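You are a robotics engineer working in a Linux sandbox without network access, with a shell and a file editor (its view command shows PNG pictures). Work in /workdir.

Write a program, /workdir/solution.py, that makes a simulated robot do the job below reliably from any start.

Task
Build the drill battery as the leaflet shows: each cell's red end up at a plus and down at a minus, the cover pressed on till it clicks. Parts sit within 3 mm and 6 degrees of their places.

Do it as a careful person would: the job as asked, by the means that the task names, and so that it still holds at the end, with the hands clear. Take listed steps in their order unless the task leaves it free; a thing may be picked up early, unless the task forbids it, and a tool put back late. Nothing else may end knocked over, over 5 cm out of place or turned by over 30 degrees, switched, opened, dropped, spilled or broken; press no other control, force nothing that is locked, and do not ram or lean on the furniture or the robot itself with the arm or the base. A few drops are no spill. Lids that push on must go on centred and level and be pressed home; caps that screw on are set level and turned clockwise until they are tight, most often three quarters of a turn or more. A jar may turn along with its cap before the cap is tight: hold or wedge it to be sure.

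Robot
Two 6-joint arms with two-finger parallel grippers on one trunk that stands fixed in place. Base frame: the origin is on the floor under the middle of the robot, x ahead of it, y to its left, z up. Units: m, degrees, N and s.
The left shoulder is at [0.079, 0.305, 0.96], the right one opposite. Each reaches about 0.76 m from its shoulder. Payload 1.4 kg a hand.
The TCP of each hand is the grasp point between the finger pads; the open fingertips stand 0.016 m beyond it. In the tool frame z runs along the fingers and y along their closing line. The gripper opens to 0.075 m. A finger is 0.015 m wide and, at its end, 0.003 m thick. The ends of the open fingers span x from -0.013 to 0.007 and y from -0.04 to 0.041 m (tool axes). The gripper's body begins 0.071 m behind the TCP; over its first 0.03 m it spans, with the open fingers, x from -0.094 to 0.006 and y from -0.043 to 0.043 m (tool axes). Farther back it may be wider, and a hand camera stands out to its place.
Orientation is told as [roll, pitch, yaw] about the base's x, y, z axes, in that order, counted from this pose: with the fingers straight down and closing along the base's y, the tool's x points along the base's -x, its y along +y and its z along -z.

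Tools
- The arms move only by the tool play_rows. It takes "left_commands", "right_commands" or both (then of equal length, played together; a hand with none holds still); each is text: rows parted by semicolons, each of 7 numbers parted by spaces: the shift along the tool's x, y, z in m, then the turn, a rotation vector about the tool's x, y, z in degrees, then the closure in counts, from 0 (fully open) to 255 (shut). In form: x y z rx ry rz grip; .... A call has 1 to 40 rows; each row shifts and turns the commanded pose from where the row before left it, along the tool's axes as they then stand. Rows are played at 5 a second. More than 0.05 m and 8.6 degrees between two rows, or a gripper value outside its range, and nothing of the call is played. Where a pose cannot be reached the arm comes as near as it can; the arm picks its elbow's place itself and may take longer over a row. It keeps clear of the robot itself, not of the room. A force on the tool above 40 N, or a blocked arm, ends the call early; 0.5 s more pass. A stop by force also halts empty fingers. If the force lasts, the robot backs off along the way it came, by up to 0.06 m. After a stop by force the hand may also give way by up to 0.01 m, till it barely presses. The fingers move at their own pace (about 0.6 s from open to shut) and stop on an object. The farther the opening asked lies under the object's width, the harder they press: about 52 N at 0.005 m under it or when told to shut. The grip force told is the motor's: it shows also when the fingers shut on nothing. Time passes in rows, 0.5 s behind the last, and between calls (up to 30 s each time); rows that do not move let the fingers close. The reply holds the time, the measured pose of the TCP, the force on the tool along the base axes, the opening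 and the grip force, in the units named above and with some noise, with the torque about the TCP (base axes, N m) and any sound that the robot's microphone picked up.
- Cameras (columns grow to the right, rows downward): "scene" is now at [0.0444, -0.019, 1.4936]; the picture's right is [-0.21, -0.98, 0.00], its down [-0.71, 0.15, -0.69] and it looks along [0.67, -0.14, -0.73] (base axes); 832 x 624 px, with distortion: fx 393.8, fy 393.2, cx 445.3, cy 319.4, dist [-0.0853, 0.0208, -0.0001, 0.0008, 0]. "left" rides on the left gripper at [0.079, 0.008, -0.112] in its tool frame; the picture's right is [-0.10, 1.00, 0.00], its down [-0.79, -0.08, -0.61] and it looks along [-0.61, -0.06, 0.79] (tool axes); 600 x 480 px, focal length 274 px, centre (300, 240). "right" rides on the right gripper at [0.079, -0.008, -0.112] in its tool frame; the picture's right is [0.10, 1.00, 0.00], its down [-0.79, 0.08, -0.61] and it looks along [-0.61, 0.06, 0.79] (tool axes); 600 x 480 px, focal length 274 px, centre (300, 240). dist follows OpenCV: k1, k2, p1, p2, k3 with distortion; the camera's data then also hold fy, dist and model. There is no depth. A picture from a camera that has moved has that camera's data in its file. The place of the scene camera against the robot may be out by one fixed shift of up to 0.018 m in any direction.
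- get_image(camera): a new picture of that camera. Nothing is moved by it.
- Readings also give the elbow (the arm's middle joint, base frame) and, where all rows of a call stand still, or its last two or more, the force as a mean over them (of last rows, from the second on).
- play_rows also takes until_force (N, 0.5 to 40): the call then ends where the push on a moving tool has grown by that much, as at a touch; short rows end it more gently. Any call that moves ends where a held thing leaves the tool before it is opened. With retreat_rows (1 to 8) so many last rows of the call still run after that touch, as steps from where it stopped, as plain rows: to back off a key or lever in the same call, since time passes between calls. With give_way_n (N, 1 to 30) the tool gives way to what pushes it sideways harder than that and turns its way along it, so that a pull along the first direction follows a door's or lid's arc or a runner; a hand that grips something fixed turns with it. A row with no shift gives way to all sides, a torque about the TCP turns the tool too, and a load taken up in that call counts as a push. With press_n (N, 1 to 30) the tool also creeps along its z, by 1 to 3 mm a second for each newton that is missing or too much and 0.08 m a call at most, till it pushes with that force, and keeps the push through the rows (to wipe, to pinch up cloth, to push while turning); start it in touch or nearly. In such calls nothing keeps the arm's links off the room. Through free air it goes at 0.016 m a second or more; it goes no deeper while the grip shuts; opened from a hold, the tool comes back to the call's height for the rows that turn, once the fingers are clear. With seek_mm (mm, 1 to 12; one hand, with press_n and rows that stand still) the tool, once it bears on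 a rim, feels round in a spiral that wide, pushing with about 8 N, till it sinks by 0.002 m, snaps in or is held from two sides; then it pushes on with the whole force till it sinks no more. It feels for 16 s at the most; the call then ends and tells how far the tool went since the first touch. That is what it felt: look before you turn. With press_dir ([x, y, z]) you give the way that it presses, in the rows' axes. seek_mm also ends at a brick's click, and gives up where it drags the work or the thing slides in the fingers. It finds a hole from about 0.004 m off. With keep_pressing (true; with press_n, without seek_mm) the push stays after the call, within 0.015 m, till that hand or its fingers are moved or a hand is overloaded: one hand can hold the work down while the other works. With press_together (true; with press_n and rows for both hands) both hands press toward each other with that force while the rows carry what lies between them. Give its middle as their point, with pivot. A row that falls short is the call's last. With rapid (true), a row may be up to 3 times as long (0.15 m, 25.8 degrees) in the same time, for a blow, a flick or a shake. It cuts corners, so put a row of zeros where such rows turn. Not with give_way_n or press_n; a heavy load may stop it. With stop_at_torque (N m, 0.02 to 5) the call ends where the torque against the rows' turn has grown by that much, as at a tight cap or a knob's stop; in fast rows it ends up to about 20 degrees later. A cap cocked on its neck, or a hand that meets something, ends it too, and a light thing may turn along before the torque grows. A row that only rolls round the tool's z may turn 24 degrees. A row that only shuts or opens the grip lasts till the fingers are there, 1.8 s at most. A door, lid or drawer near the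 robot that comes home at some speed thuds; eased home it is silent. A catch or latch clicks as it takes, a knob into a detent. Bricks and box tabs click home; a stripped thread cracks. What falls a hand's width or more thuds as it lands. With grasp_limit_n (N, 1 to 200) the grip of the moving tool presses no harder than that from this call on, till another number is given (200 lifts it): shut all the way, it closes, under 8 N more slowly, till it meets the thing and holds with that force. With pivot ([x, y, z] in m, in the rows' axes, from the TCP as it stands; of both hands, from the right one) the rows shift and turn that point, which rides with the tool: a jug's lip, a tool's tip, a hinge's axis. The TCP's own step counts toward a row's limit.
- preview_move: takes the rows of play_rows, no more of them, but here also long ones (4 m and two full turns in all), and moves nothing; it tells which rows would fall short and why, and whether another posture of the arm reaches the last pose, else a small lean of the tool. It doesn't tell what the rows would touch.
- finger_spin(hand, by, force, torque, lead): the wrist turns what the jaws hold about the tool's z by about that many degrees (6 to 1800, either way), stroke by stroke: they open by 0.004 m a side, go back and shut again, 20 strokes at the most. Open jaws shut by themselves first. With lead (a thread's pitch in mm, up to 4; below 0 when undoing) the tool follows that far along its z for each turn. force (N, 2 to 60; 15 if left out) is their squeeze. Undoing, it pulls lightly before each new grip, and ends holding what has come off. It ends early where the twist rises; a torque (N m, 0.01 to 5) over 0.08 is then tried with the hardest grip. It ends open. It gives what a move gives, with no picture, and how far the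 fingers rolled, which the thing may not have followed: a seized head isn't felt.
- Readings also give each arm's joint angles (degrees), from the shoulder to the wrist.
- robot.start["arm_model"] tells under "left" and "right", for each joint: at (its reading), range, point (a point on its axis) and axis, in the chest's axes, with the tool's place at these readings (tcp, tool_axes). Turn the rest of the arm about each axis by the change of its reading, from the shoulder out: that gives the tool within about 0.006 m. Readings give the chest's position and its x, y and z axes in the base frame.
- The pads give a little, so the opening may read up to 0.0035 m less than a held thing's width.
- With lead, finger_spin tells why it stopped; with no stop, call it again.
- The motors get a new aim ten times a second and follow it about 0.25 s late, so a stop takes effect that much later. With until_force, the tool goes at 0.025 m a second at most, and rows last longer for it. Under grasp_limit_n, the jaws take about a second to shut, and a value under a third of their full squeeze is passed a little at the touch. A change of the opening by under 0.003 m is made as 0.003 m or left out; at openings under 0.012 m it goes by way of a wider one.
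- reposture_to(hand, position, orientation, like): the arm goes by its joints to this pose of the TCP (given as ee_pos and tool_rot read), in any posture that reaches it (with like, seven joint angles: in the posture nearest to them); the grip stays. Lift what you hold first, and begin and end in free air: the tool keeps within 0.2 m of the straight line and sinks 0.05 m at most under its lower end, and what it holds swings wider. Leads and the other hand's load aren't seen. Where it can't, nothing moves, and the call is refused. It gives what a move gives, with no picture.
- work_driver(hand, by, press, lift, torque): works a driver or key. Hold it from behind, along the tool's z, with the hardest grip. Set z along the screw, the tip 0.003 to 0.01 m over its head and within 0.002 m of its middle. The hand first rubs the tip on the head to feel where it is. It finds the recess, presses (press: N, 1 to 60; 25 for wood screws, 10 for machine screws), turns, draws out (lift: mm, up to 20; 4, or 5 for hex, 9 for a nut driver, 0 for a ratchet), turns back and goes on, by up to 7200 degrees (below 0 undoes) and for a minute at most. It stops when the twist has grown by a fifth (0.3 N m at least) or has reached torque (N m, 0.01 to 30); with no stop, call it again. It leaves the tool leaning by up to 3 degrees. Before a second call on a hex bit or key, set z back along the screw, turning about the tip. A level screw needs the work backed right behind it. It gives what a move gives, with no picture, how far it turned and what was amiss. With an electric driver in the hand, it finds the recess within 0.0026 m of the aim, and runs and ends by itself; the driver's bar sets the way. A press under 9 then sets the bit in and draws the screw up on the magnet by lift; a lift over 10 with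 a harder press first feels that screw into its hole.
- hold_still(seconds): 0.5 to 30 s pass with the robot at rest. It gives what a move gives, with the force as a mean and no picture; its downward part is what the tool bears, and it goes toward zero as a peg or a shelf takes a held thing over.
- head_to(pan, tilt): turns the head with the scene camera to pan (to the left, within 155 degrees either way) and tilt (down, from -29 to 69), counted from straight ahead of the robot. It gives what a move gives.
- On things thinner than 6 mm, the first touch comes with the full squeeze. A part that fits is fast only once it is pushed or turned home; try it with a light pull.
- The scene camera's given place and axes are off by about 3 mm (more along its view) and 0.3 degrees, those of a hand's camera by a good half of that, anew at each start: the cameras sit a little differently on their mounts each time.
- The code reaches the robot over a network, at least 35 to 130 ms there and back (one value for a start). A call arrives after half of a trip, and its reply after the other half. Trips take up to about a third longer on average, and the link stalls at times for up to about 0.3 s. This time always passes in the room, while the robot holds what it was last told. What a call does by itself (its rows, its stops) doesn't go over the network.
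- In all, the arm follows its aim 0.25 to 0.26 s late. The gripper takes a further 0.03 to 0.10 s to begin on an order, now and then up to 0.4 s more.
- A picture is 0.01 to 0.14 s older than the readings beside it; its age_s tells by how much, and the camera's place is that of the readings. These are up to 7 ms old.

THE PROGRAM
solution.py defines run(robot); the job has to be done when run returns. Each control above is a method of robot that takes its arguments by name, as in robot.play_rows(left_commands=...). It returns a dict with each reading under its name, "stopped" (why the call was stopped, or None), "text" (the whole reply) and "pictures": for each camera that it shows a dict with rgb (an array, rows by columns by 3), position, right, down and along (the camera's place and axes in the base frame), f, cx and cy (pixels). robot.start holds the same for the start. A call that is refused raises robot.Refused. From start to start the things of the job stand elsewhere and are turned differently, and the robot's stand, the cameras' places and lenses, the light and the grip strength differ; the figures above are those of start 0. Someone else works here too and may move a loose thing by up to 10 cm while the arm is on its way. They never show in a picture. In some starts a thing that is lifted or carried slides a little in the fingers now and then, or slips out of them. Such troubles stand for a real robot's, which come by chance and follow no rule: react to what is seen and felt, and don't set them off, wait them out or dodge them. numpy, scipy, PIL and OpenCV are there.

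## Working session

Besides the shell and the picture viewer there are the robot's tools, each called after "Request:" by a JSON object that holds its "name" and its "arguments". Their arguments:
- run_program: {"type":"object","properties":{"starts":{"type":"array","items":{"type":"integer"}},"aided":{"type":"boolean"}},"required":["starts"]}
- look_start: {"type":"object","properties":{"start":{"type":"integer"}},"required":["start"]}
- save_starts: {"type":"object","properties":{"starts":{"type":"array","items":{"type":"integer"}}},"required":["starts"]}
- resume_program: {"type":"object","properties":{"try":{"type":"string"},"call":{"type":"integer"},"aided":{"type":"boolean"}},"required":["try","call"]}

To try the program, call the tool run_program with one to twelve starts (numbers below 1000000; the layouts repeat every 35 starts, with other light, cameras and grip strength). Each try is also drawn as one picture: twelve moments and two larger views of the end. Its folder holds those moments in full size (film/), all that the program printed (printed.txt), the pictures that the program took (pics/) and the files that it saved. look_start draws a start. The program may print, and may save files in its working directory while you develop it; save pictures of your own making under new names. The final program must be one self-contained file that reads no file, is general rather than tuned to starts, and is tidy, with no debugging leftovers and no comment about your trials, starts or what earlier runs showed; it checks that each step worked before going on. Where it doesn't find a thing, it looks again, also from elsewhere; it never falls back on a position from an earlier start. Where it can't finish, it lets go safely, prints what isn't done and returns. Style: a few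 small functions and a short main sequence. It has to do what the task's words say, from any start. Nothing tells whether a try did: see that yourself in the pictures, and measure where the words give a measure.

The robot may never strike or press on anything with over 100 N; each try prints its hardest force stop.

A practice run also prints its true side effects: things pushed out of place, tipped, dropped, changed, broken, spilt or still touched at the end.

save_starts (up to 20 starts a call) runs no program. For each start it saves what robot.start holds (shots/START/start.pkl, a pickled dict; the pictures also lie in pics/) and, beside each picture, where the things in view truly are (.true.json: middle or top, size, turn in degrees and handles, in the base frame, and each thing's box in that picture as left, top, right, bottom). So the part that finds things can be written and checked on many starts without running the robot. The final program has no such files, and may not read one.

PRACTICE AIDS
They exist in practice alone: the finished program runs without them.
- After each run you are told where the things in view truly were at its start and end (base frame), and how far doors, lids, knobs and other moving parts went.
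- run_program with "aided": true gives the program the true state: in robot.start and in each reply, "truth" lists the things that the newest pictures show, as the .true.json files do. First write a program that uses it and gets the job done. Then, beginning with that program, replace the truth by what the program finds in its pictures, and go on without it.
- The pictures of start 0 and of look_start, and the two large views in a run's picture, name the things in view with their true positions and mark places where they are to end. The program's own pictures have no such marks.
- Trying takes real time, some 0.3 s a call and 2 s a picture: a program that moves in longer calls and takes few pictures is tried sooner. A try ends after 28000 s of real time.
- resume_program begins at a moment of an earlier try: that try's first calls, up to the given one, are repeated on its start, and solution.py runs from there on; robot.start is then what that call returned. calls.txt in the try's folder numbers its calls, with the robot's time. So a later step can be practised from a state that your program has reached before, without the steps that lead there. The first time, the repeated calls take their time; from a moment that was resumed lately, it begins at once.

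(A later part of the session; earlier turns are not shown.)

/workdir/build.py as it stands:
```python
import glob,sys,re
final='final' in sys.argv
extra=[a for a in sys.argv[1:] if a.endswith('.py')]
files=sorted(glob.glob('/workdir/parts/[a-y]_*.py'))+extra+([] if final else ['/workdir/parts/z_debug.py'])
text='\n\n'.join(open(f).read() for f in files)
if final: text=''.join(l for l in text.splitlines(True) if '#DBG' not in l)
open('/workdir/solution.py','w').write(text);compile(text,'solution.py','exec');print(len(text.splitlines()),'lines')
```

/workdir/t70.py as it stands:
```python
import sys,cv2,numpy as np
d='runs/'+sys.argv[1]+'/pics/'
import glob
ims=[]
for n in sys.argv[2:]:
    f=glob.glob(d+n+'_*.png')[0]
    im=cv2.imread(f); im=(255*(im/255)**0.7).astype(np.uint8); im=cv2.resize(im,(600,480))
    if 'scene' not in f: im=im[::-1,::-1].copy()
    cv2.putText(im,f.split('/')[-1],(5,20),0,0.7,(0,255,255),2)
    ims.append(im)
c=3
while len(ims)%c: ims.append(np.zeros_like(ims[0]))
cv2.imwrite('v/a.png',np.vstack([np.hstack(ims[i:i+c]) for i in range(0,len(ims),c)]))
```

View /workdir/v/a.png

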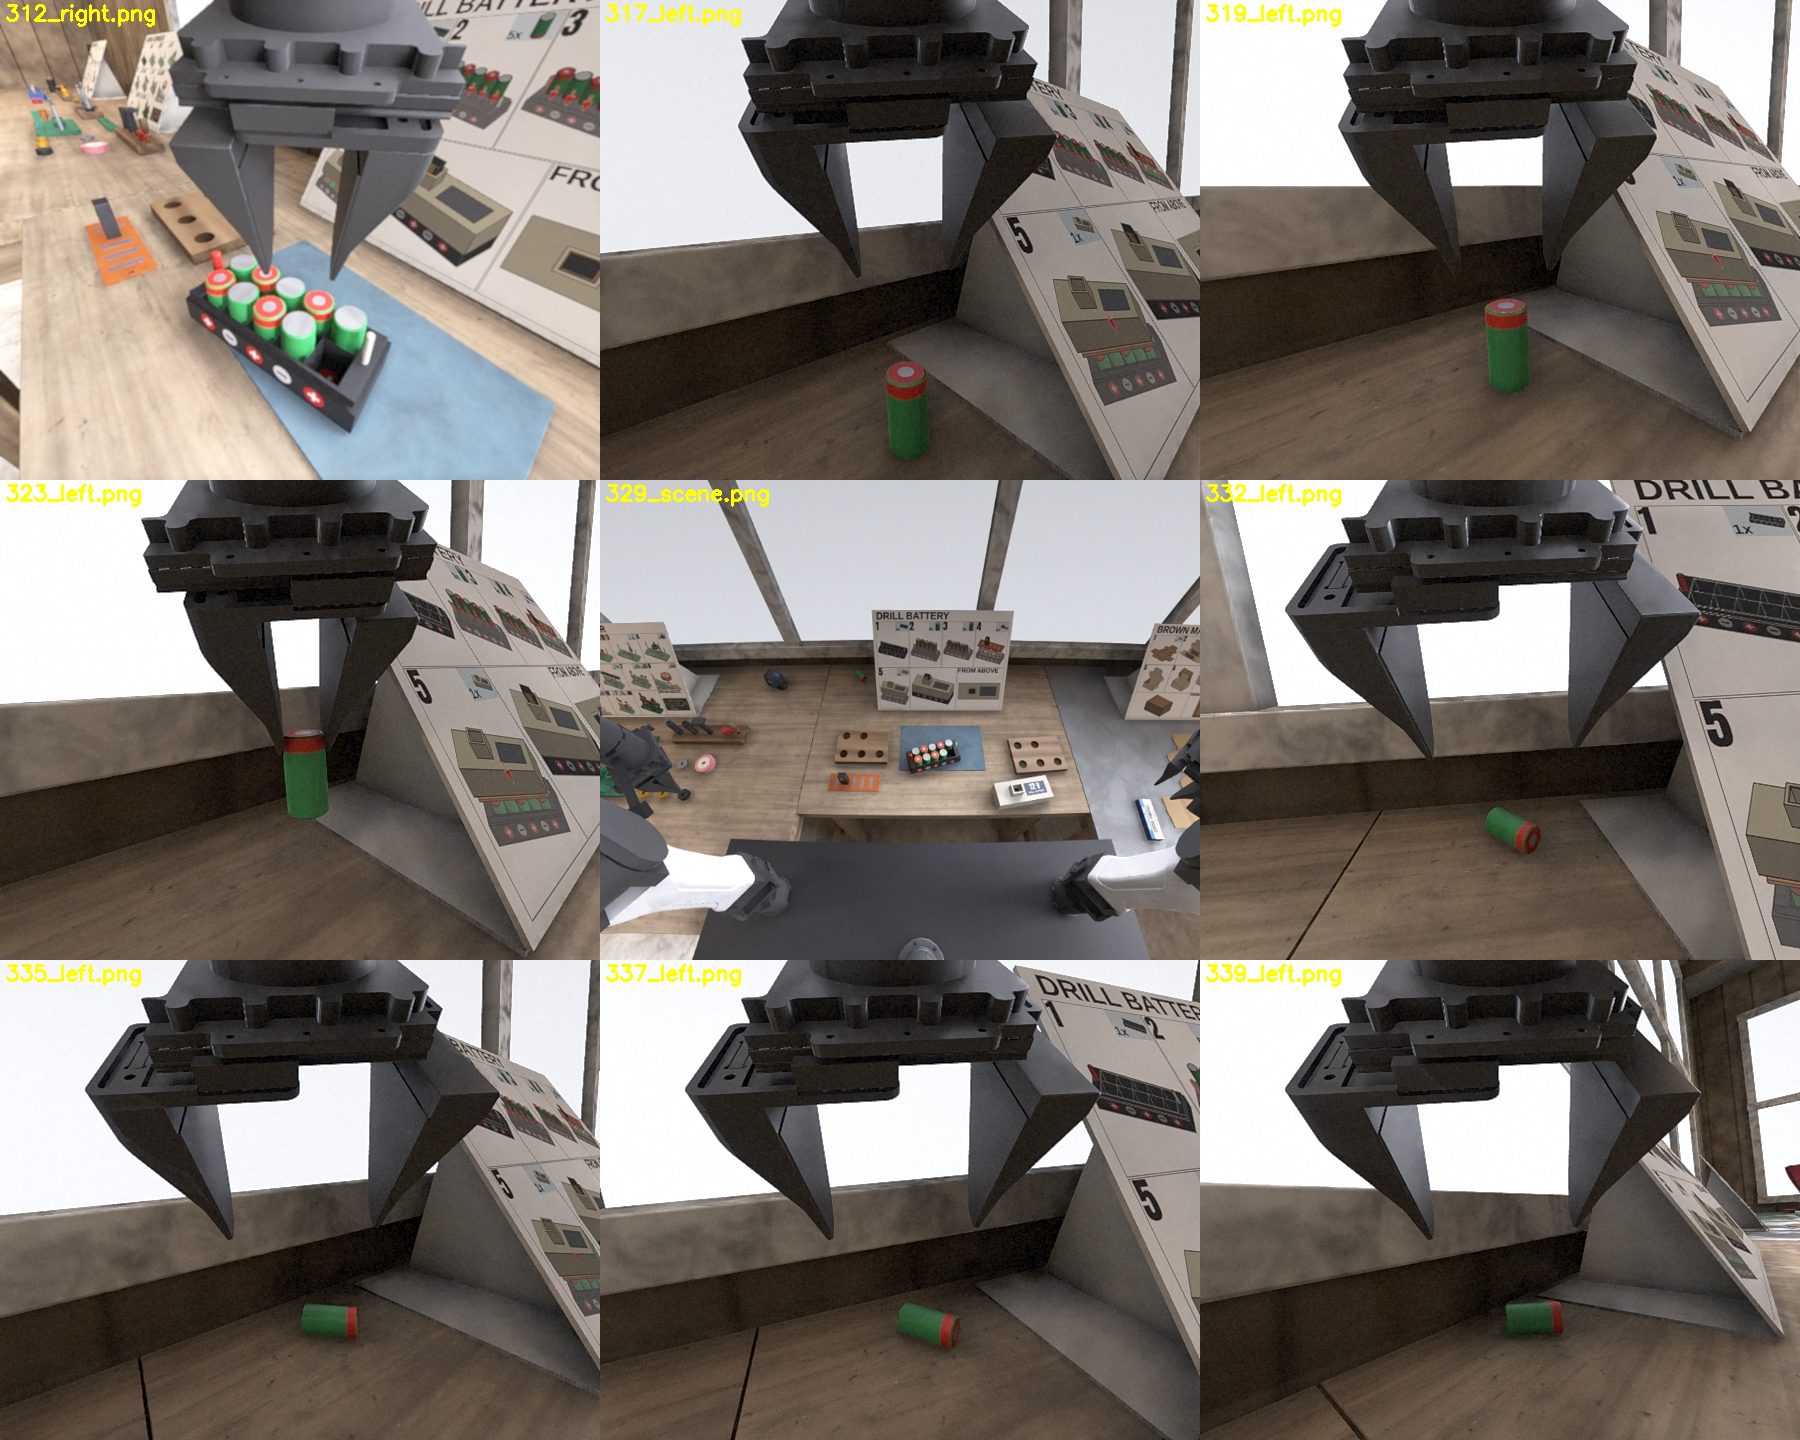

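```bash
cd /workdir && python t70.py 031_start22 341 344 346 348 356 358 361 372 382 && cat parts/f_plan.py parts/d_arm.py
```

```text
# ---------------------------------------------------------------- planning grips and ways

Grip = namedtuple("Grip", "grasps costs width opening")
Plan = namedtuple("Plan", "cost arm grip grasp start goal")
NO_PLAN = Plan(np.inf, None, None, None, None, None)

TILTS = np.r_[-45:55:5, 55:66:2.5]
SPINS = np.arange(0, 360, 15)
LIFT = 0.06
ABOVE = (0, LIFT)
TIPS = shift(z=-0.008)
POSTS = ((-68, 0.008), (68, 0.005))
HIDING = ((5 - TILTS).clip(0) / 12) ** 2  # at such tilts a wide part hides the case from the hand's camera


def grip_at(x, z, heading, width, opening, surcharge=0):
    """Tool poses in a part's frame, from above at every tilt, with the fingers' ends on a point of the part."""
    grasps = shift(x / 1000, 0, z / 1000) @ turn("z", heading) @ turn("y", -TILTS) @ DOWN @ TIPS
    return Grip(grasps, ((TILTS - 10) / 35) ** 2 + surcharge, width, opening)


GRIPS = {
    CASE.name: [grip_at(0, 19, heading, 0.060, 0.075) for heading in (0, 180)]
    + [grip_at(x, 45, heading, width, 0.032, 0.7) for x, width in POSTS for heading in SPINS[::2]],
    BOARD.name: [grip_at(-25, 36, heading, 0.021, 0.044, HIDING) for heading in (90, 270)],
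    COVER.name: [grip_at(-25, 52, heading, 0.032, 0.054, HIDING) for heading in (90, 270)],
}


def cell_grip(grasps, cost, width, opening):
    """A grip on a cell; it costs more where the hand's camera would see the cell end on."""
    end_on = norm(carry(grasps, [LENS])[:, 0, :2], axis=1) < 0.02
    return Grip(grasps, cost + 5 * end_on, width, opening)


STANDING_CELL_GRIPS = [cell_grip(*grip_at(0, 38, 0, 0.022, 0.046))]
FALLEN_CELL_GRIPS = STANDING_CELL_GRIPS + [
    cell_grip(CENTRE @ turn("y", np.arange(0, 360, 10)) @ TIPS, 1, 0.022, 0.046),
    cell_grip(CENTRE @ turn("x", np.array([90, -90])) @ TIPS, 1, CELL_LENGTH, 0.064)]
CRAMPED_CELL_GRIPS = [
    cell_grip(shift(0, aside, z) @ turn("y", np.arange(0, 360, 15)) @ shift(z=-0.011), cost, 0.022, 0.031)
    for aside, cost in ((0, 6), (-0.006, 8), (0.006, 8)) for z in np.linspace(0.006, 0.037, 5)
] + [cell_grip(CENTRE @ turn("x", np.array([90, -90])) @ shift(aside, 0, -0.014), 6, CELL_LENGTH, 0.056)
     for aside in (-0.007, 0.007)]


def hand_balls(width):
    """Centres (tool frame) and radii of balls that stand for the hand."""
    fingers_ = [a + share * (b - a) for f in fingers(width) for a, b in f[[(0, 4), (1, 5), (2, 9), (3, 10)], :]
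                for share in (0, 0.12, 0.3, 0.6, 1)]
    body = list(product((-0.094, -0.042, 0.01), (-0.046 - width / 2, -0.03, 0.03, 0.046 + width / 2), [-0.071]))
    bulk = [LENS, (0.04, 0, -0.125), (-0.044, 0, -0.13), (-0.044, 0, -0.19)]
    return np.vstack([fingers_, body, bulk]), np.r_[np.zeros(len(fingers_) + len(body)), 0.018, 0.02, 0.05, 0.05]


def clearance(tools, width, solids, load=()):
    """The least gap between the hand (with the load's points) and the solids or the bench, for each tool pose.

    Low down, where a cell block may stand, the gap to the bench counts for less; fingertips may just brush it.
    """
    centres, radii = hand_balls(width)
    points = carry(tools, np.vstack([centres, *load]))
    radii = np.pad(radii, (0, points.shape[-2] - len(radii)))
    gaps = points[..., 2] - radii - BENCH
    gaps = np.maximum(gaps - BLOCK_HEIGHT, 0.25 * gaps + 0.0015 * (radii == 0))
    for solid in solids:
        near = distance(tools[..., :3, 3], solid) < 0.2
        gaps[near] = np.minimum(gaps[near], distance(points[near], solid) - radii)
    return gaps.min(-1)


def strain(arm, tools, slack):
    """How near tool poses bring the joints to their limits; infinite beyond them."""
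    q = arm.joints(tools)
    room = np.minimum(q - LOWEST, HIGHEST - q) + slack
    twisted = 0.4 * ((q[..., 4] - 90) / 90) ** 2 + 0.2 * (q[..., 5] / 110) ** 2
    stretched = ((55 - q[..., 2]).clip(0) / 22) ** 2
    shunned = sum(0.7 * np.exp(-(norm(q - posture, axis=-1) / 25) ** 2) for posture in arm.shunned)
    return np.where(room.min(-1) > 0, np.exp(-room / 8).sum(-1) + twisted + stretched + shunned, np.inf)


def backed(tools, away, up):
    """Tool poses raised by up, and moved level by away in the sense in which the hand's camera looks.

    They rise at right angles to the fingers' closing line.
    """
    ahead, closing = unit(tools[..., :3, :3] @ -LENS * [1, 1, 0]), tools[..., :3, 1]
    step = away * ahead + up * unit([0, 0, 1] - closing[..., 2:] * closing)
    return shift(*np.moveaxis(step, -1, 0)) @ tools


def stance_cost(arm, tools, lookout, width, solids, slack=0):
    """The cost of coming down to each tool pose from the lookout; slack forgives so many degrees and millimetres."""
    cost = np.maximum(strain(arm, tools, slack), strain(arm, backed(tools, *lookout), slack))
    cost += (tools[..., 2, 1] / 0.45) ** 2
    able = np.isfinite(cost)
    if solids and able.any():
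        gap = np.min([clearance(backed(tools[able], *at), width, solids) for at in ((0, 0), (0, 0.02), lookout)], 0)
        gap += slack / 1000
        cost[able] += np.where(gap > 0.001, 3 * np.exp(-gap / 0.005), np.inf)
    return cost


def spun(kind, poses):
    """The poses, and for a cell also each of them turned about its own axis."""
    return (np.reshape(poses, (-1, 1, 4, 4)) @ turn("z", SPINS if kind in CELLS else np.zeros(1))).reshape(-1, 4, 4)


def plan_transfers(arms, kind, start, goals, lookout, solids):
    """For each goal, the cheapest arm and grip that take a part there from start."""
    starts, ends = spun(kind, start), spun(kind, goals)
    grips = GRIPS.get(kind.name, STANDING_CELL_GRIPS if upright(start) and upright(goals[0]) else FALLEN_CELL_GRIPS)
    plans = [NO_PLAN] * len(goals)
    for grip, arm in product(grips + CRAMPED_CELL_GRIPS * (kind in CELLS), arms):
        if grip.costs.min() > costs(plans).min():
            continue
        taking = stance_cost(arm, starts[:, None] @ grip.grasps, ABOVE, grip.opening, solids) + grip.costs
        able = np.isfinite(taking.min(0))
        if not able.any():
            continue
        taking, grasps = taking[:, able], grip.grasps[able]
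        total = stance_cost(arm, ends[:, None] @ grasps, lookout, grip.width + 0.01, solids) + taking.min(0)
        for n, table in enumerate(np.split(total, len(goals))):
            spin, k = np.unravel_index(table.argmin(), table.shape)
            if table[spin, k] < plans[n].cost:
                first, last = starts[taking[:, k].argmin()], ends[n * len(starts) + spin]
                plans[n] = Plan(table[spin, k], arm, grip, grasps[k], first, last)
    return plans


def costs(plans):
    return np.array([plan.cost for plan in plans])


def seating_costs(arms, kind, goals, lookout, solids):
    """For each goal, the cost of bringing a larger part there in the grip that suits best."""
    return np.min([stance_cost(arm, goals[:, None] @ grip.grasps, lookout, grip.width + 0.01, solids) + grip.costs
                   for arm, grip in product(arms, GRIPS[kind.name])], (0, 2))


def plan_relay(arms, thing, goal, lookout, stands, solids):
    """The first leg of a part's best way to the goal.

    That way is straight, or stands the part on one of the stands first; a fallen cell may be laid there before that.
    """
    def legs(start, goals, lookout=ABOVE):
        return plan_transfers(arms, thing.kind, start, goals, lookout, solids)

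    plans = legs(thing.pose, [goal], lookout) if upright(thing.pose) else [NO_PLAN]
    if plans[0].cost < 3.3 or not len(stands):
        return plans[0]
    onward = costs([legs(stand, [goal], lookout)[0] for stand in stands])
    plans += legs(thing.pose, stands)
    rest = np.r_[0.5 * plans[0].cost, onward]
    if thing.kind in CELLS and not upright(thing.pose):
        stand = stands[onward.argmin()]
        beds = np.vstack(stands[::len(stands) // 5 + 1, None] @ turn("z", SPINS[::2]) @ LYING)
        plans += legs(thing.pose, beds)
        rest = np.r_[rest, onward.min() + 0.5 * costs(legs(stand, beds))]
    return plans[np.argmin(0.5 * costs(plans) + rest)]
# ---------------------------------------------------------------- an arm

SHOULDER = np.array([0, 1.0, 0, 0, 0, 0])
DRAG = np.array([0.58, 1.1, 1.1, 1.33, 1.1, 0.93])
BACKLASH = np.array([0.16, 0.08, 0.03, 0.05, 0.11, 0.08])
LEAST_STEP = np.array([0.2, 0.55, 0.45, 0.15, 0.12, 0.12])
SCATTER = np.array([0.13, 0.3, 0.3, 0.17, 0.13, 0.13])
STIFFNESS = np.radians([80, 80, 80, 10, 10, 10])
ERROR_SPREAD = np.r_[0.7, 1, 1, 4, 3, 3, [0.015] * 3, [0.002] * 3]
PARKED = np.array([-50, -5, 103, 72, 90, 0.0])
WIDEST = 0.075


def drag(q):
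    """How far each joint trails its aim; the shoulder's friction grows with its load."""
    return DRAG + 0.9 * np.sin(np.radians(q[1])) * SHOULDER


class Arm:
    """Moves one arm despite its joints' friction, and learns how far its readings are off.

    q holds the joint angles, way the sense in which each joint last moved, and aim the angles last commanded;
    bias is the part of their difference that friction does not explain.
    errors holds six joint offsets, a shift of the arm's base and a shift of its camera.
    load is the thing in the fingers, and held its pose in the tool's frame.
    shunned lists postures that led to setbacks.
    """

    def __init__(self, robot, side):
        self.robot, self.side, self.sign = robot, side, 1 if side == "left" else -1
        self.way, self.bias, self.closure = np.zeros(6), np.array([0, -0.3, -0.25, -0.1, 0, 0]), 0
        self.load, self.held, self.heard, self.shunned = None, None, "", []
        self.read(robot.start)
        self.aim = self.q.copy()
        self.mount = inv(forward(self.sign, self.q)) @ camera_pose(robot.start["pictures"][side])
        self.mount[:3, 3] = LENS + [0, 0.0077 * self.sign, 0]
        self.errors, self.sightings, self.centrings = np.zeros(12), [], []

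    def read(self, reply):
        turned = Rotation.from_euler("xyz", reply[self.side + "_tool_rot"], degrees=True)
        self.q = inverse(self.sign, pose(reply[self.side + "_ee_pos"], turned) @ DOWN) - self.way * BACKLASH
        self.width = reply[self.side + "_width"]
        self.heard += reply["text"]
        self.reply = reply  #DBG

    def tool(self, q=None):
        return shift(*self.errors[6:9]) @ forward(self.sign, (self.q if q is None else q) + self.errors[:6])

    def eye(self):
        return shift(*self.errors[9:]) @ self.mount

    def joints(self, T):
        return inverse(self.sign, shift(*-self.errors[6:9]) @ T) - self.errors[:6]

    def cargo(self):
        """Points all over each solid of the load, in the tool's frame."""
        return [lattice(solid) for solid in self.load.hull(self.held)] if self.load else []

    def look(self):
        view = View(self.robot.get_image(camera=self.side)["pictures"][self.side])
        view.pose = self.tool() @ self.eye()
        return view

    def calibrate(self):
        """Fits the errors to where things were seen, and to held things lying midway between the fingers."""
        def misfit(errors):
            self.errors = errors
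            seen = twist(inv(known) @ self.tool(q) @ self.eye() @ found) / spread
            aside = [(self.eye() @ point)[1] / 3e-4 for point in self.centrings]
            return np.r_[np.arcsinh(seen.ravel()), aside, errors / ERROR_SPREAD]

        q, found, known, spread = (np.array(column) for column in zip(*self.sightings))
        self.errors = least_squares(misfit, self.errors, x_scale=ERROR_SPREAD).x

    def play(self, aims):
        """Commands the joint angles row by row, halving rows that are too long."""
        route = np.array([self.aim, *aims])
        while True:
            poses = forward(self.sign, route)
            steps = twist(inv(poses[:-1]) @ poses[1:]) * np.repeat([1, 180 / np.pi], 3)
            long = np.flatnonzero((norm(steps[:, :3], axis=1) > 0.045) | (norm(steps[:, 3:], axis=1) > 8))
            if not len(long):
                break
            route = np.insert(route, long + 1, (route[long] + route[long + 1]) / 2, axis=0)
        for first in range(0, len(steps), 40):
            stopped = self.send(steps[first:first + 40], route[min(first + 40, len(steps))])
            if stopped:
                raise Setback("the %s arm %s" % (self.side, stopped))

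    def send(self, steps, aim, **options):
        """Plays rows that end at the aim; returns why they were stopped, if they were."""
        rows = [" ".join("%.6f" % value for value in step) + " %d" % self.closure for step in steps]
        reply = self.robot.play_rows(**{self.side + "_commands": ";".join(rows)}, **options)
        self.read(reply)
        self.aim = self.q.copy() if reply["stopped"] else aim
        trace("play", self, self.aim, len(rows))  #DBG
        return reply["stopped"]

    def anchor(self):
        """Commands the present pose outright, since a stop of either arm or a seek shifts what is commanded."""
        q = self.q.clip(LOWEST, HIGHEST)
        T = forward(self.sign, q) @ inv(DOWN)
        angles = Rotation.from_matrix(T[:3, :3]).as_euler("xyz", degrees=True)
        self.read(self.robot.reposture_to(hand=self.side, position=T[:3, 3].tolist(), orientation=angles.tolist(),
                                          like=np.insert(q, 2, 0).tolist()))
        self.aim = q

    def follow(self, path, kick=0.0, free=True):
        """Moves along joint angles, leading each joint by its drag; a move through free air teaches the bias."""
        start, aims = self.q, []
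        moving = np.abs(path - start).max(0) > 0.1
        for before, after in zip([start, *path], path):
            self.way = np.where(moving & (after != before), np.sign(after - before), self.way)
            lead = self.way * drag(after)
            aims.append(self.bias + np.where(moving, after + lead, start + 0.3 * lead))
        self.play([aims[0] + kick * moving * self.way * drag(start), *aims[1:], aims[-1]])
        slid = self.way * (self.q - [start, *path][-min(len(path) + 1, 5)]) > 0.4
        trace("follow", self, start, path[-1], self.way * moving, slid & free)  #DBG
        self.bias += 0.2 * free * slid * (path[-1] - self.q).clip(-0.5, 0.5)

    def glide(self, goal, pace=0.012, free=True):
        """Moves the tool straight to the goal, by pace metres a row at most."""
        here = self.tool()
        step = twist(inv(here) @ goal)
        count = int(max(norm(step[:3]), 0.2 * norm(step[3:])) / pace) + 1
        line = np.array([here @ untwist(step * k / count) for k in range(1, count + 1)])
        self.follow(self.joints(line).clip(LOWEST - 2, HIGHEST + 2), free=free)

    def rise(self, height, pace=0.012):
        self.glide(shift(z=height) @ self.tool(), pace, free=False)

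    def arc(self):
        """For each metre that the shoulder alone raises the load: how the load moves, and how the joints turn."""
        step = twist(inv(self.tool() @ self.held) @ self.tool(self.q + 0.1 * SHOULDER) @ self.held)
        return step / step[2], 0.1 * SHOULDER / step[2]

    def dip(self, depth):
        """Lowers the load by the shoulder alone, which keeps it to a known arc."""
        self.follow(self.q - np.outer([0.6, 1], depth * self.arc()[1]), free=False)

    def settle(self, goal, held, weights, tolerance):
        """Nudges as few joints as will do, till the held frame lies near the goal; returns how many nudges it took."""
        kick = np.array([0.2, 0.1, 0.1, 0.2, 0.2, 0.2])
        for nudges in range(7):
            misses = twist(inv(goal) @ self.tool(self.q + np.eye(7, 6, -1) * 0.1) @ held) @ weights.T
            trace("settle", self, misses[0])  #DBG
            if norm(misses[0]) < tolerance * (1 + nudges / 8):
                break
            slopes, choices = (misses[1:] - misses[0]).T / 0.1, []
            for used in map(np.array, list(product((0, 1), repeat=6))[1:]):
                lever = slopes * used
                step = -np.linalg.solve(lever.T @ lever + np.eye(6) * 1e-8, lever.T @ misses[0])
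                step = np.sign(step) * np.abs(step).clip(LEAST_STEP, 3) * used
                choices.append((norm(misses[0] + slopes @ step) ** 2 + norm(SCATTER * lever) ** 2, step))
            start, step = self.q, min(choices, key=lambda choice: choice[0])[1]
            self.follow(np.array([start + step]), kick, free=False)
            kick += 0.12 * ((self.q - start) * step < 0.3 * step ** 2)
        return nudges

    def push(self, point, force):
        """Bears down on a point fixed to the tool by offsetting the soft joints' aims, and eases off again."""
        heights = (self.tool(self.q + np.eye(7, 6, -1) * 0.1) @ [*point, 1])[:, 2]
        offset = force * (heights[0] - heights[1:]) / np.radians(0.1) / STIFFNESS
        self.way, rest = np.sign(offset), self.q + self.bias
        aim = rest + offset + np.clip(offset, -drag(self.q), drag(self.q))
        self.play([*np.linspace(self.aim, aim, 6)[1:], aim, aim, *np.linspace(aim, rest, 4)])

    def feel(self):
        """Bears down lightly on the load and feels round till it sinks in."""
        if not self.send(np.zeros((2, 6)), self.aim, press_n=8, seek_mm=4, press_dir=(-self.tool()[2, :3]).tolist()):
            self.anchor()

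    def parked(self):
        return np.abs(self.q - PARKED).max() < 8

    def set_opening(self, opening):
        self.closure = int(round(255 * (1 - min(opening, WIDEST) / WIDEST)))

    def grip(self, opening):
        self.set_opening(opening)
        self.play([self.q + self.bias + 0.3 * self.way * drag(self.q)] * 2)
```

View /workdir/v/a.png

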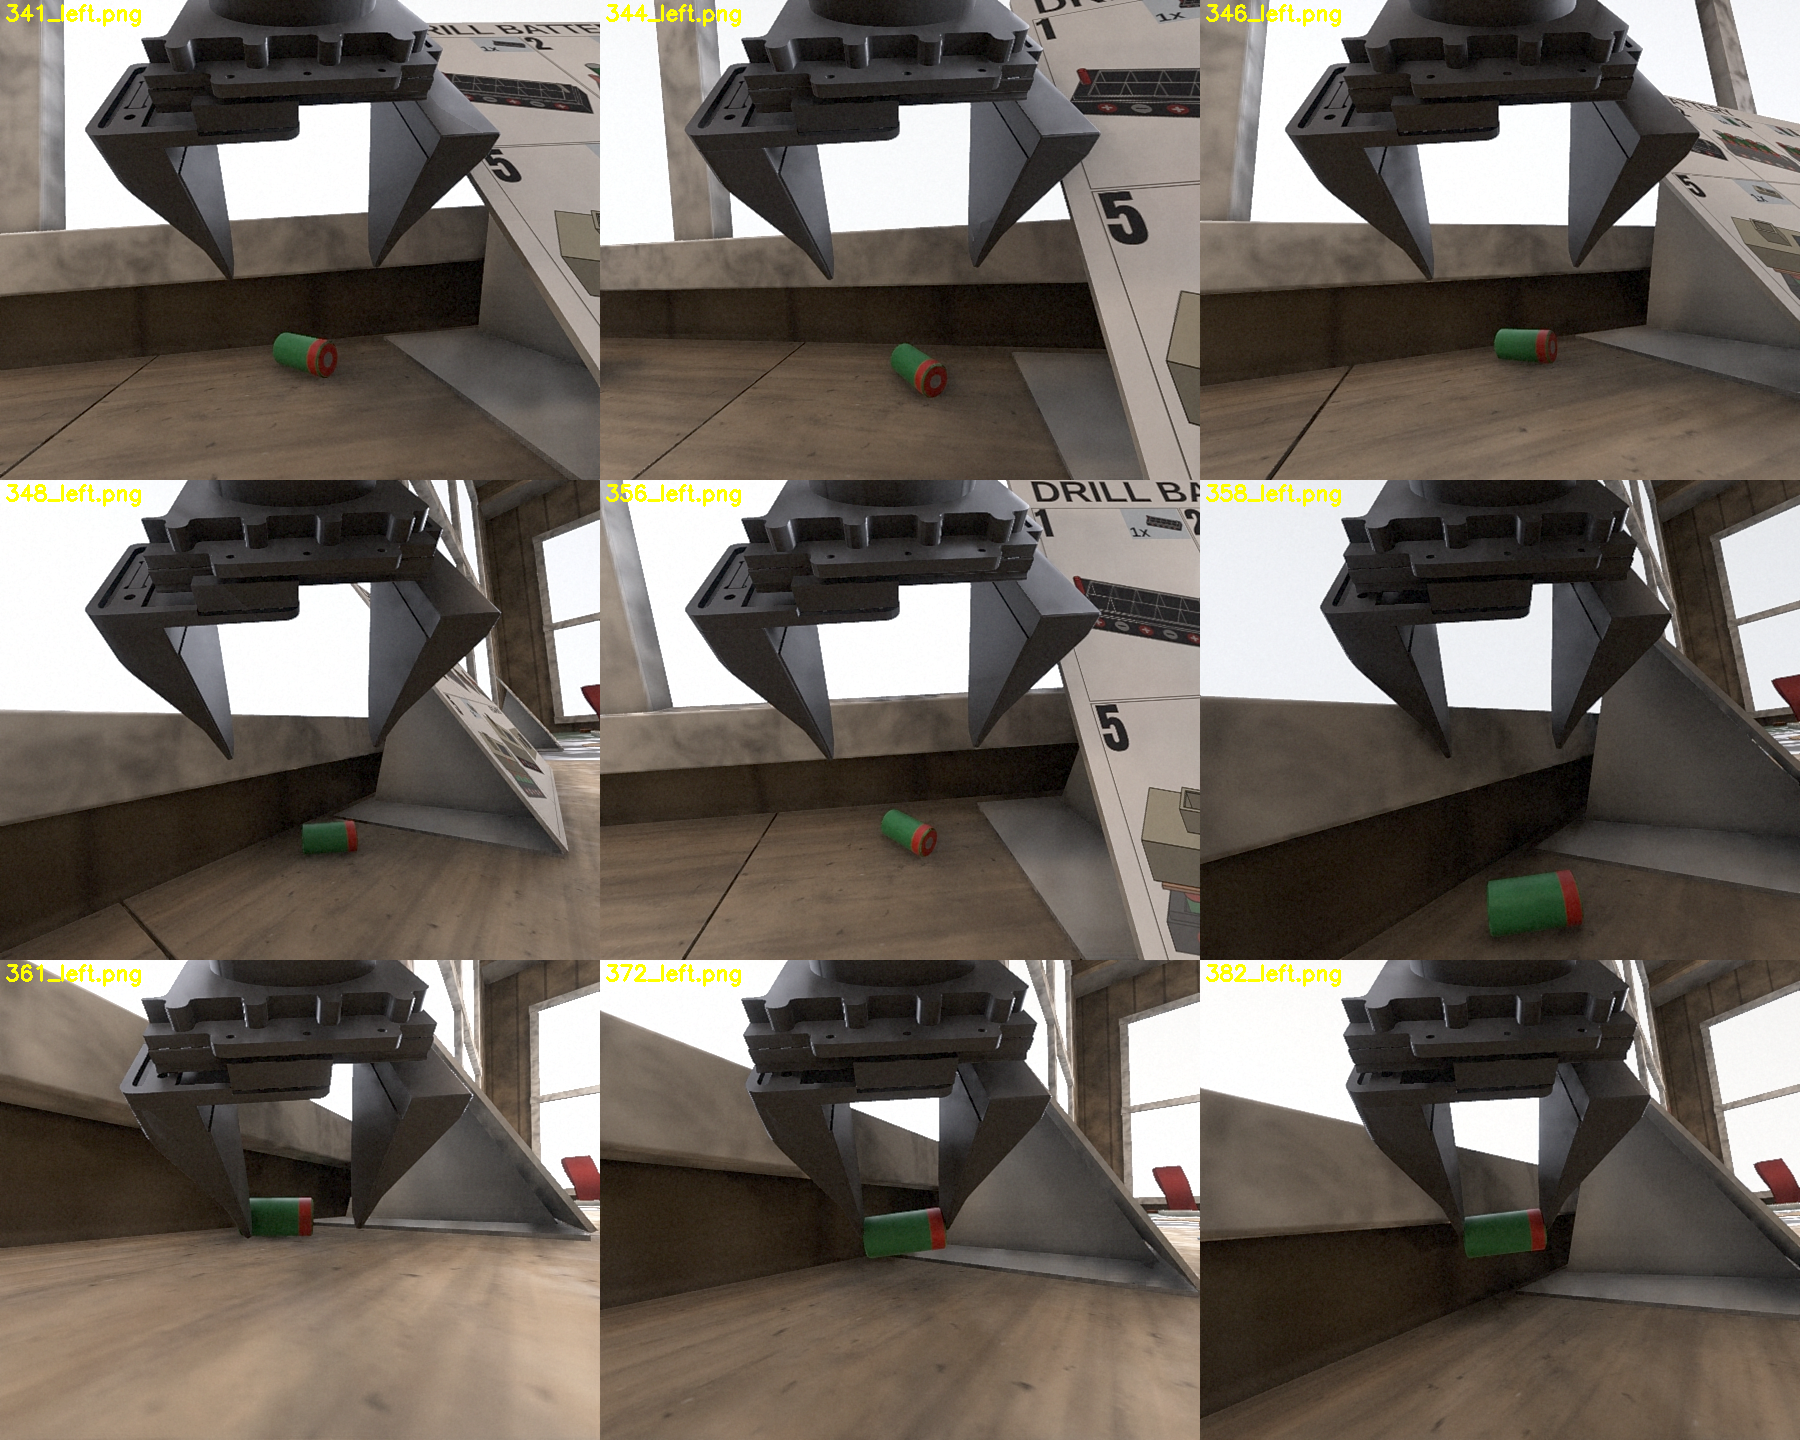

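```bash
cd /workdir && cp solution.py old/v25/solution_final.py && python build.py && cat parts/z_debug.py | head -80 && cat sm.sh && cat parts/e_survey.py
```

```text
1539 lines
import pickle as _pickle
_LOG=[];_TXT=[]
np.set_printoptions(precision=2,suppress=True,linewidth=200)
def mm(T):
    t=twist(T);return np.r_[t[:3]*1000,np.degrees(t[3:])].round(1)
_ROBOT=[None,0,0.]
def note(*a):
    with open('notes.txt','a') as f: print('[%d %.0f]'%(_ROBOT[1],_ROBOT[2]),*a,file=f)
def trace(kind,arm,*a):
    r=arm.reply
    if kind=='play':
        _LOG.append((kind,arm.side,arm.q.copy(),a[0].copy(),r[arm.side+'_contact_force'],r[arm.side+'_wrist_torque'],r.get(arm.side+'_mean force'),_ROBOT[1]))
        extra=[l for l in r['text'].split('\n') if not l.startswith(("clock","left_","right_","chest","head ","left joints","right joints"))]
        if extra or r['stopped']: note('TEXT',r['stopped'],extra)
    else: _LOG.append((kind,arm.side,arm.bias.copy(),*a,_ROBOT[1]))
def _plain(x):
    if isinstance(x,Kind): return x.name
    if isinstance(x,Thing): return dict(kind=x.kind.name,pose=x.pose,parts=_plain(x.parts))
    if isinstance(x,Arm): return dict(side=x.side,q=x.q.copy(),aim=x.aim.copy(),errors=x.errors.copy(),mount=x.mount,width=x.width,bias=x.bias.copy())
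    if isinstance(x,(tuple,list)): return [_plain(y) for y in x]
    return x.copy() if isinstance(x,np.ndarray) else x
def keep(*a): _LOG.append((*_plain(a),_ROBOT[1]))
class _Spy:
    def __init__(s,r): s.r=r;s.start=r.start;s.Refused=r.Refused;s.truth=r.start.get('truth')
    def __getattr__(s,n):
        def call(**k):
            _ROBOT[1]+=1
            r=getattr(s.r,n)(**k);_ROBOT[2]=r.get('clock',_ROBOT[2])
            if n=='get_image':
                s.truth=r.get('truth');p=dict(r['pictures'][k['camera']])
                _LOG.append(('pic',k['camera'],p,s.truth,_ROBOT[1]))
            return r
        return call
_run=run
def run(robot):
    _ROBOT[0]=_Spy(robot)
    try: _run(_ROBOT[0])
    finally:
        for k,l in enumerate(_LOG):
            if l[0]=='pic': l[2]['rgb']=cv2.imencode('.png',np.ascontiguousarray(l[2]['rgb']))[1]
        _pickle.dump(_LOG,open('log.pkl','wb'))
#!/bin/bash
# summary of runs
for d in "$@"; do echo "== $d: $(tail -1 $d/calls.txt) blocked $(grep -c BLOCKED $d/notes.txt) ok $(grep -c ' OK ' $d/notes.txt) inspects $(grep -c inspect $d/notes.txt)"; grep -E "SETBACK|admit|DROP|BLOCKED|STUCK" $d/notes.txt | cut -c1-150 | head -${N:-12}; cat $d/printed.txt | tail -5; done
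# ---------------------------------------------------------------- finding things

ATTITUDES = (CENTRE @ turn("z", 137.5 * np.arange(100))
             @ turn("y", np.degrees(np.arccos(np.linspace(0.99, -0.99, 100)))) @ inv(CENTRE))
PLUMB, TUMBLED = (0.02, 0.02, 0.02, 0.005, 0.005, 0.001), (0.02, 0.02, 0.02, 0.3, 0.3, 0.001)


class Thing:
    """Something on the bench, with the parts fitted to it.

    charted is its pose as the head saw it, for as long as it has not been touched.
    """

    def __init__(self, kind, where=None, charted=None):
        self.kind, self.pose, self.charted, self.parts = kind, where, charted, []

    def hull(self, T):
        return placed(self.kind.hull + [solid for kind, seat in self.parts for solid in placed(kind.hull, seat)], T)

    def shape(self):
        return self.kind.shape + [solid for kind, seat in self.parts for solid in placed(kind.shape, seat)]

    def middle(self):
        return (self.pose @ CENTRE)[:3, 3]

    def turn_to(self, kind):
        """A cell of one kind is one of the other kind that stands on its head."""
        if kind is not self.kind:
            self.kind, self.pose = kind, self.pose @ FLIP


def grounded(view, T, z):
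    """Slides a pose in the camera's frame along its ray to height z, and sets it level."""
    return shift(*view.on_level(view.pixels(T[:3, 3]), z)) @ turn("z", yaw_of(view.pose @ T))


def spot(view, shape, z, places, yaws, span, step):
    """Finds one thing that stands at height z, within span pixels of one of the places."""
    def search(poses, span, step):
        return match(view, shape, inv(view.pose) @ np.array(poses), span, step)

    rough = search([shift(x, y, z) @ turn("z", yaw) for x, y in places for yaw in yaws], span, step)
    closer = [grounded(view, fit.pose, z) @ turn("z", yaw) for fit in rough[:5] for yaw in (-6, -3, 0, 3, 6)]
    if np.ptp(yaws) > 180:
        closer += [T @ turn("z", 180) for T in closer]
    best = search(closer, 3 * step, step // 2)[0]
    return Fit(grounded(view, best.pose, z), best.score)


def colour_balance(view):
    """How red and how green each pixel is, against the picture's usual colour."""
    logs = cv2.GaussianBlur(np.log(view.rgb + 20), (0, 0), 0.8)
    red, green, blue = np.moveaxis(logs - np.median(logs[view.free > 0], axis=0), 2, 0)
    return red - np.maximum(green, blue), green - np.maximum(red, blue)


def green_blots(view, least_area):
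    _, _, stats, middles = cv2.connectedComponentsWithStats(np.uint8(colour_balance(view)[1] > 0.16) * view.free)
    return middles[1:][stats[1:, cv2.CC_STAT_AREA] > least_area]


def spot_cells(view, mat):
    """Takes each green blot near the mat for a standing cell, and tells by its top which way up it is."""
    redness, cells = cv2.dilate(colour_balance(view)[0], np.ones((5, 5))), []
    for uv in green_blots(view, 20):
        x, y, _ = view.on_level(uv, BENCH + 0.026)
        if abs(x - mat.pose[0, 3]) > 0.35 or abs(y - mat.pose[1, 3]) > 0.55:
            continue
        top = view.pixels(carry(inv(view.pose), [(x, y, BENCH + 0.046)]))[0]
        kind, z = PLUS_CELL if lookup(redness, top) > 0.12 else MINUS_CELL, BENCH + 0.002
        fit = match(view, kind.shape + [SOCKET], [inv(view.pose) @ shift(x, y, z)], 4, 1)[0]
        where = shift(*grounded(view, fit.pose, z)[:3, 3])
        cells.append(Thing(kind, where, where))
    return cells


def chart(view, parts):
    """Finds the given parts in the head's picture; returns those found, the leaflet, the mat and the loose cells."""
    places = product(np.arange(0.45, 0.8, 0.06), (-0.14, 0, 0.14))
    leaflet = Thing(LEAFLET, spot(view, LEAFLET.shape, BENCH, places, [0], 60, 4).pose)
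    view = view.without(leaflet.pose @ turn("y", -60), [list(product((0.025, 0.31), (-0.2, 0.2), [0]))])
    x, y, _ = leaflet.pose[:3, 3]
    places, found = [(x - 0.17, y + side) for side in (-0.3, 0, 0.3)], []
    for part in parts:
        fit = spot(view, part.shape(), BENCH + 0.003 * (part.kind is CASE), places, range(0, 360, 15), 100, 2)
        note("chart", part.kind.name, round(fit.score, 2), mm(fit.pose))  #DBG
        if fit.score > 0.6:
            part.pose = part.charted = fit.pose
            found.append(part)
        if part.kind is CASE and part.pose is not None:
            view = view.without(part.pose, [corners([solid]) for solid in part.hull(np.eye(4))])
    mat = Thing(MAT, spot(view, MAT.shape, BENCH, [(x - 0.125, y)], [0], 50, 2).pose)
    x, y, _ = mat.pose[:3, 3]
    blocks = [Thing(BLOCK, spot(view, BLOCK.shape, BENCH, [(x, y + side)], (-15, 0, 15), 40, 2).pose)
              for side in (-0.26, 0.26)]
    return found + [leaflet, mat] + blocks + spot_cells(view, mat)


def fit_part(view, shape, prior, rough, sway):
    """The best fit from the prior pose or from the rough one; the part may have tilted by about sway radians."""
    offset = (rough - prior)[:3, 3]
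    starts = [prior, rough, shift(*offset) @ prior] if norm(offset) > 0.002 else [rough]
    return ranked(refine(view, shape, T, prior, (0.02, 0.02, 0.02, sway, sway, 0.1)) for T in starts)[0]


def track_part(view, part):
    """Fits a larger part that was seen a moment ago; most of it may be hidden."""
    shape, prior = part.shape(), inv(view.pose) @ part.pose
    return fit_part(view, shape, prior, match(view, shape, [prior], 15, 3)[0].pose, 0.002)


def find_part(view, part, span):
    """Fits a larger part within span pixels of its last pose, or else farther off."""
    base = level(part.pose, part.pose[2, 3])
    shape, prior = part.shape(), inv(view.pose) @ base
    rough = match(view, shape, prior @ turn("z", np.arange(-6, 7, 3)), span, 3)[0]
    if rough.score < 0.62:
        places = [base[:2, 3] + offset for offset in product((-0.025, 0, 0.025), repeat=2)]
        wide = spot(view, shape, base[2, 3], places, yaw_of(base) + np.arange(-20, 21, 10), 50, 6)
        wide = match(view, shape, [inv(view.pose) @ wide.pose], 8, 3)[0]
        note("wide", rough.score, wide.score, mm(inv(prior) @ wide.pose))  #DBG
        if wide.score > rough.score + 0.05:
            rough, prior = wide, wide.pose
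    note("rough %.2f" % rough.score)  #DBG
    fit = fit_part(view, shape, prior, rough.pose, 0.1)
    return Fit(fit.pose, fit.score * (rough.score > 0.45))


def fit_cell(view, shape, prior, span, slack, others):
    starts = [prior, match(view, shape, [prior], span, 2)[0].pose]
    return ranked(refine(view, shape, T, prior, slack, others, 0.001) for T in starts)[0]


def find_cell(view, cell, span, others):
    """Fits a loose cell as it was thought to stand or lie; or any other way, if that explains the picture much better.

    A fit that coincides with a cell among the others does not count.
    """
    def distinct(fits):
        return [fit for fit in fits if all(distance((fit.pose @ CENTRE)[:3, 3], s) > 0 for s in others if s.round)]

    shape, prior = cell.kind.shape, inv(view.pose) @ cell.pose
    socket, slack = ([SOCKET], PLUMB) if upright(cell.pose) else ([], TUMBLED)
    free = Fit(prior, 0.0)
    expected = ranked([free] + distinct([fit_cell(view, shape + socket, prior, span, slack, others)]))[0]
    if expected.score > 0.55:
        return expected
    for reach in (span + 16, 12):
        starts = distinct(match(view, shape, free.pose @ ATTITUDES, reach, 2))[:5]
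        fits = [refine(view, shape, T, T, TUMBLED, others, 0.001, (6, 6, 4, 3, 2, 2)) for T, _ in starts]
        free = ranked([free] + distinct(fits))[0]
    note("free %.2f against %.2f, lean %.0f" % (free.score, expected.score, lean_of(view.pose @ free.pose)))  #DBG
    if free.score < max(expected.score + 0.1, 0.45):
        return expected
    return Fit(free.pose @ turn("z", -yaw_of(inv(prior) @ free.pose)), free.score)


def find_held_cell(view, cell, prior, give, others):
    """Fits a cell between the fingers. Its distance shows faintly, and may change by give.

    Unless the others hide its foot, it is also tried swung about the pads.
    """
    shape, pads, foot = cell.kind.shape, shift(z=0.038), carry(prior, corners([rod(0, 0, (0, 1), 16)]))
    expected = fit_cell(view, shape, prior, 20, (give, 0.01, 0.01, 0.01, 0.01, 0.001), others)
    if (cast(others, unit(foot))[0] < norm(foot, axis=1)).any():
        return expected
    swung = ranked(fit_cell(view, placed(shape, inv(pads)), T, 8, (give, 0.002, 0.01, 0.01, 0.1, 0.001), others)
                   for T in prior @ pads @ turn("y", np.array([-20, -6, 6, 20])))[0]
    if swung.score > max(expected.score + 0.08, 0.35): note("swung %.2f against %.2f" % (swung.score, expected.score))  #DBG
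    return Fit(swung.pose @ inv(pads), swung.score) if swung.score > max(expected.score + 0.08, 0.35) else expected


def plumbed(T):
    """A cell's pose, set plumb about its upper end if it nearly is so."""
    if T[2, 2] < 0:
        return plumbed(T @ FLIP) @ FLIP
    top = T @ shift(z=0.038)
    return level(top, top[2, 3] - 0.038) if upright(T) else T
```

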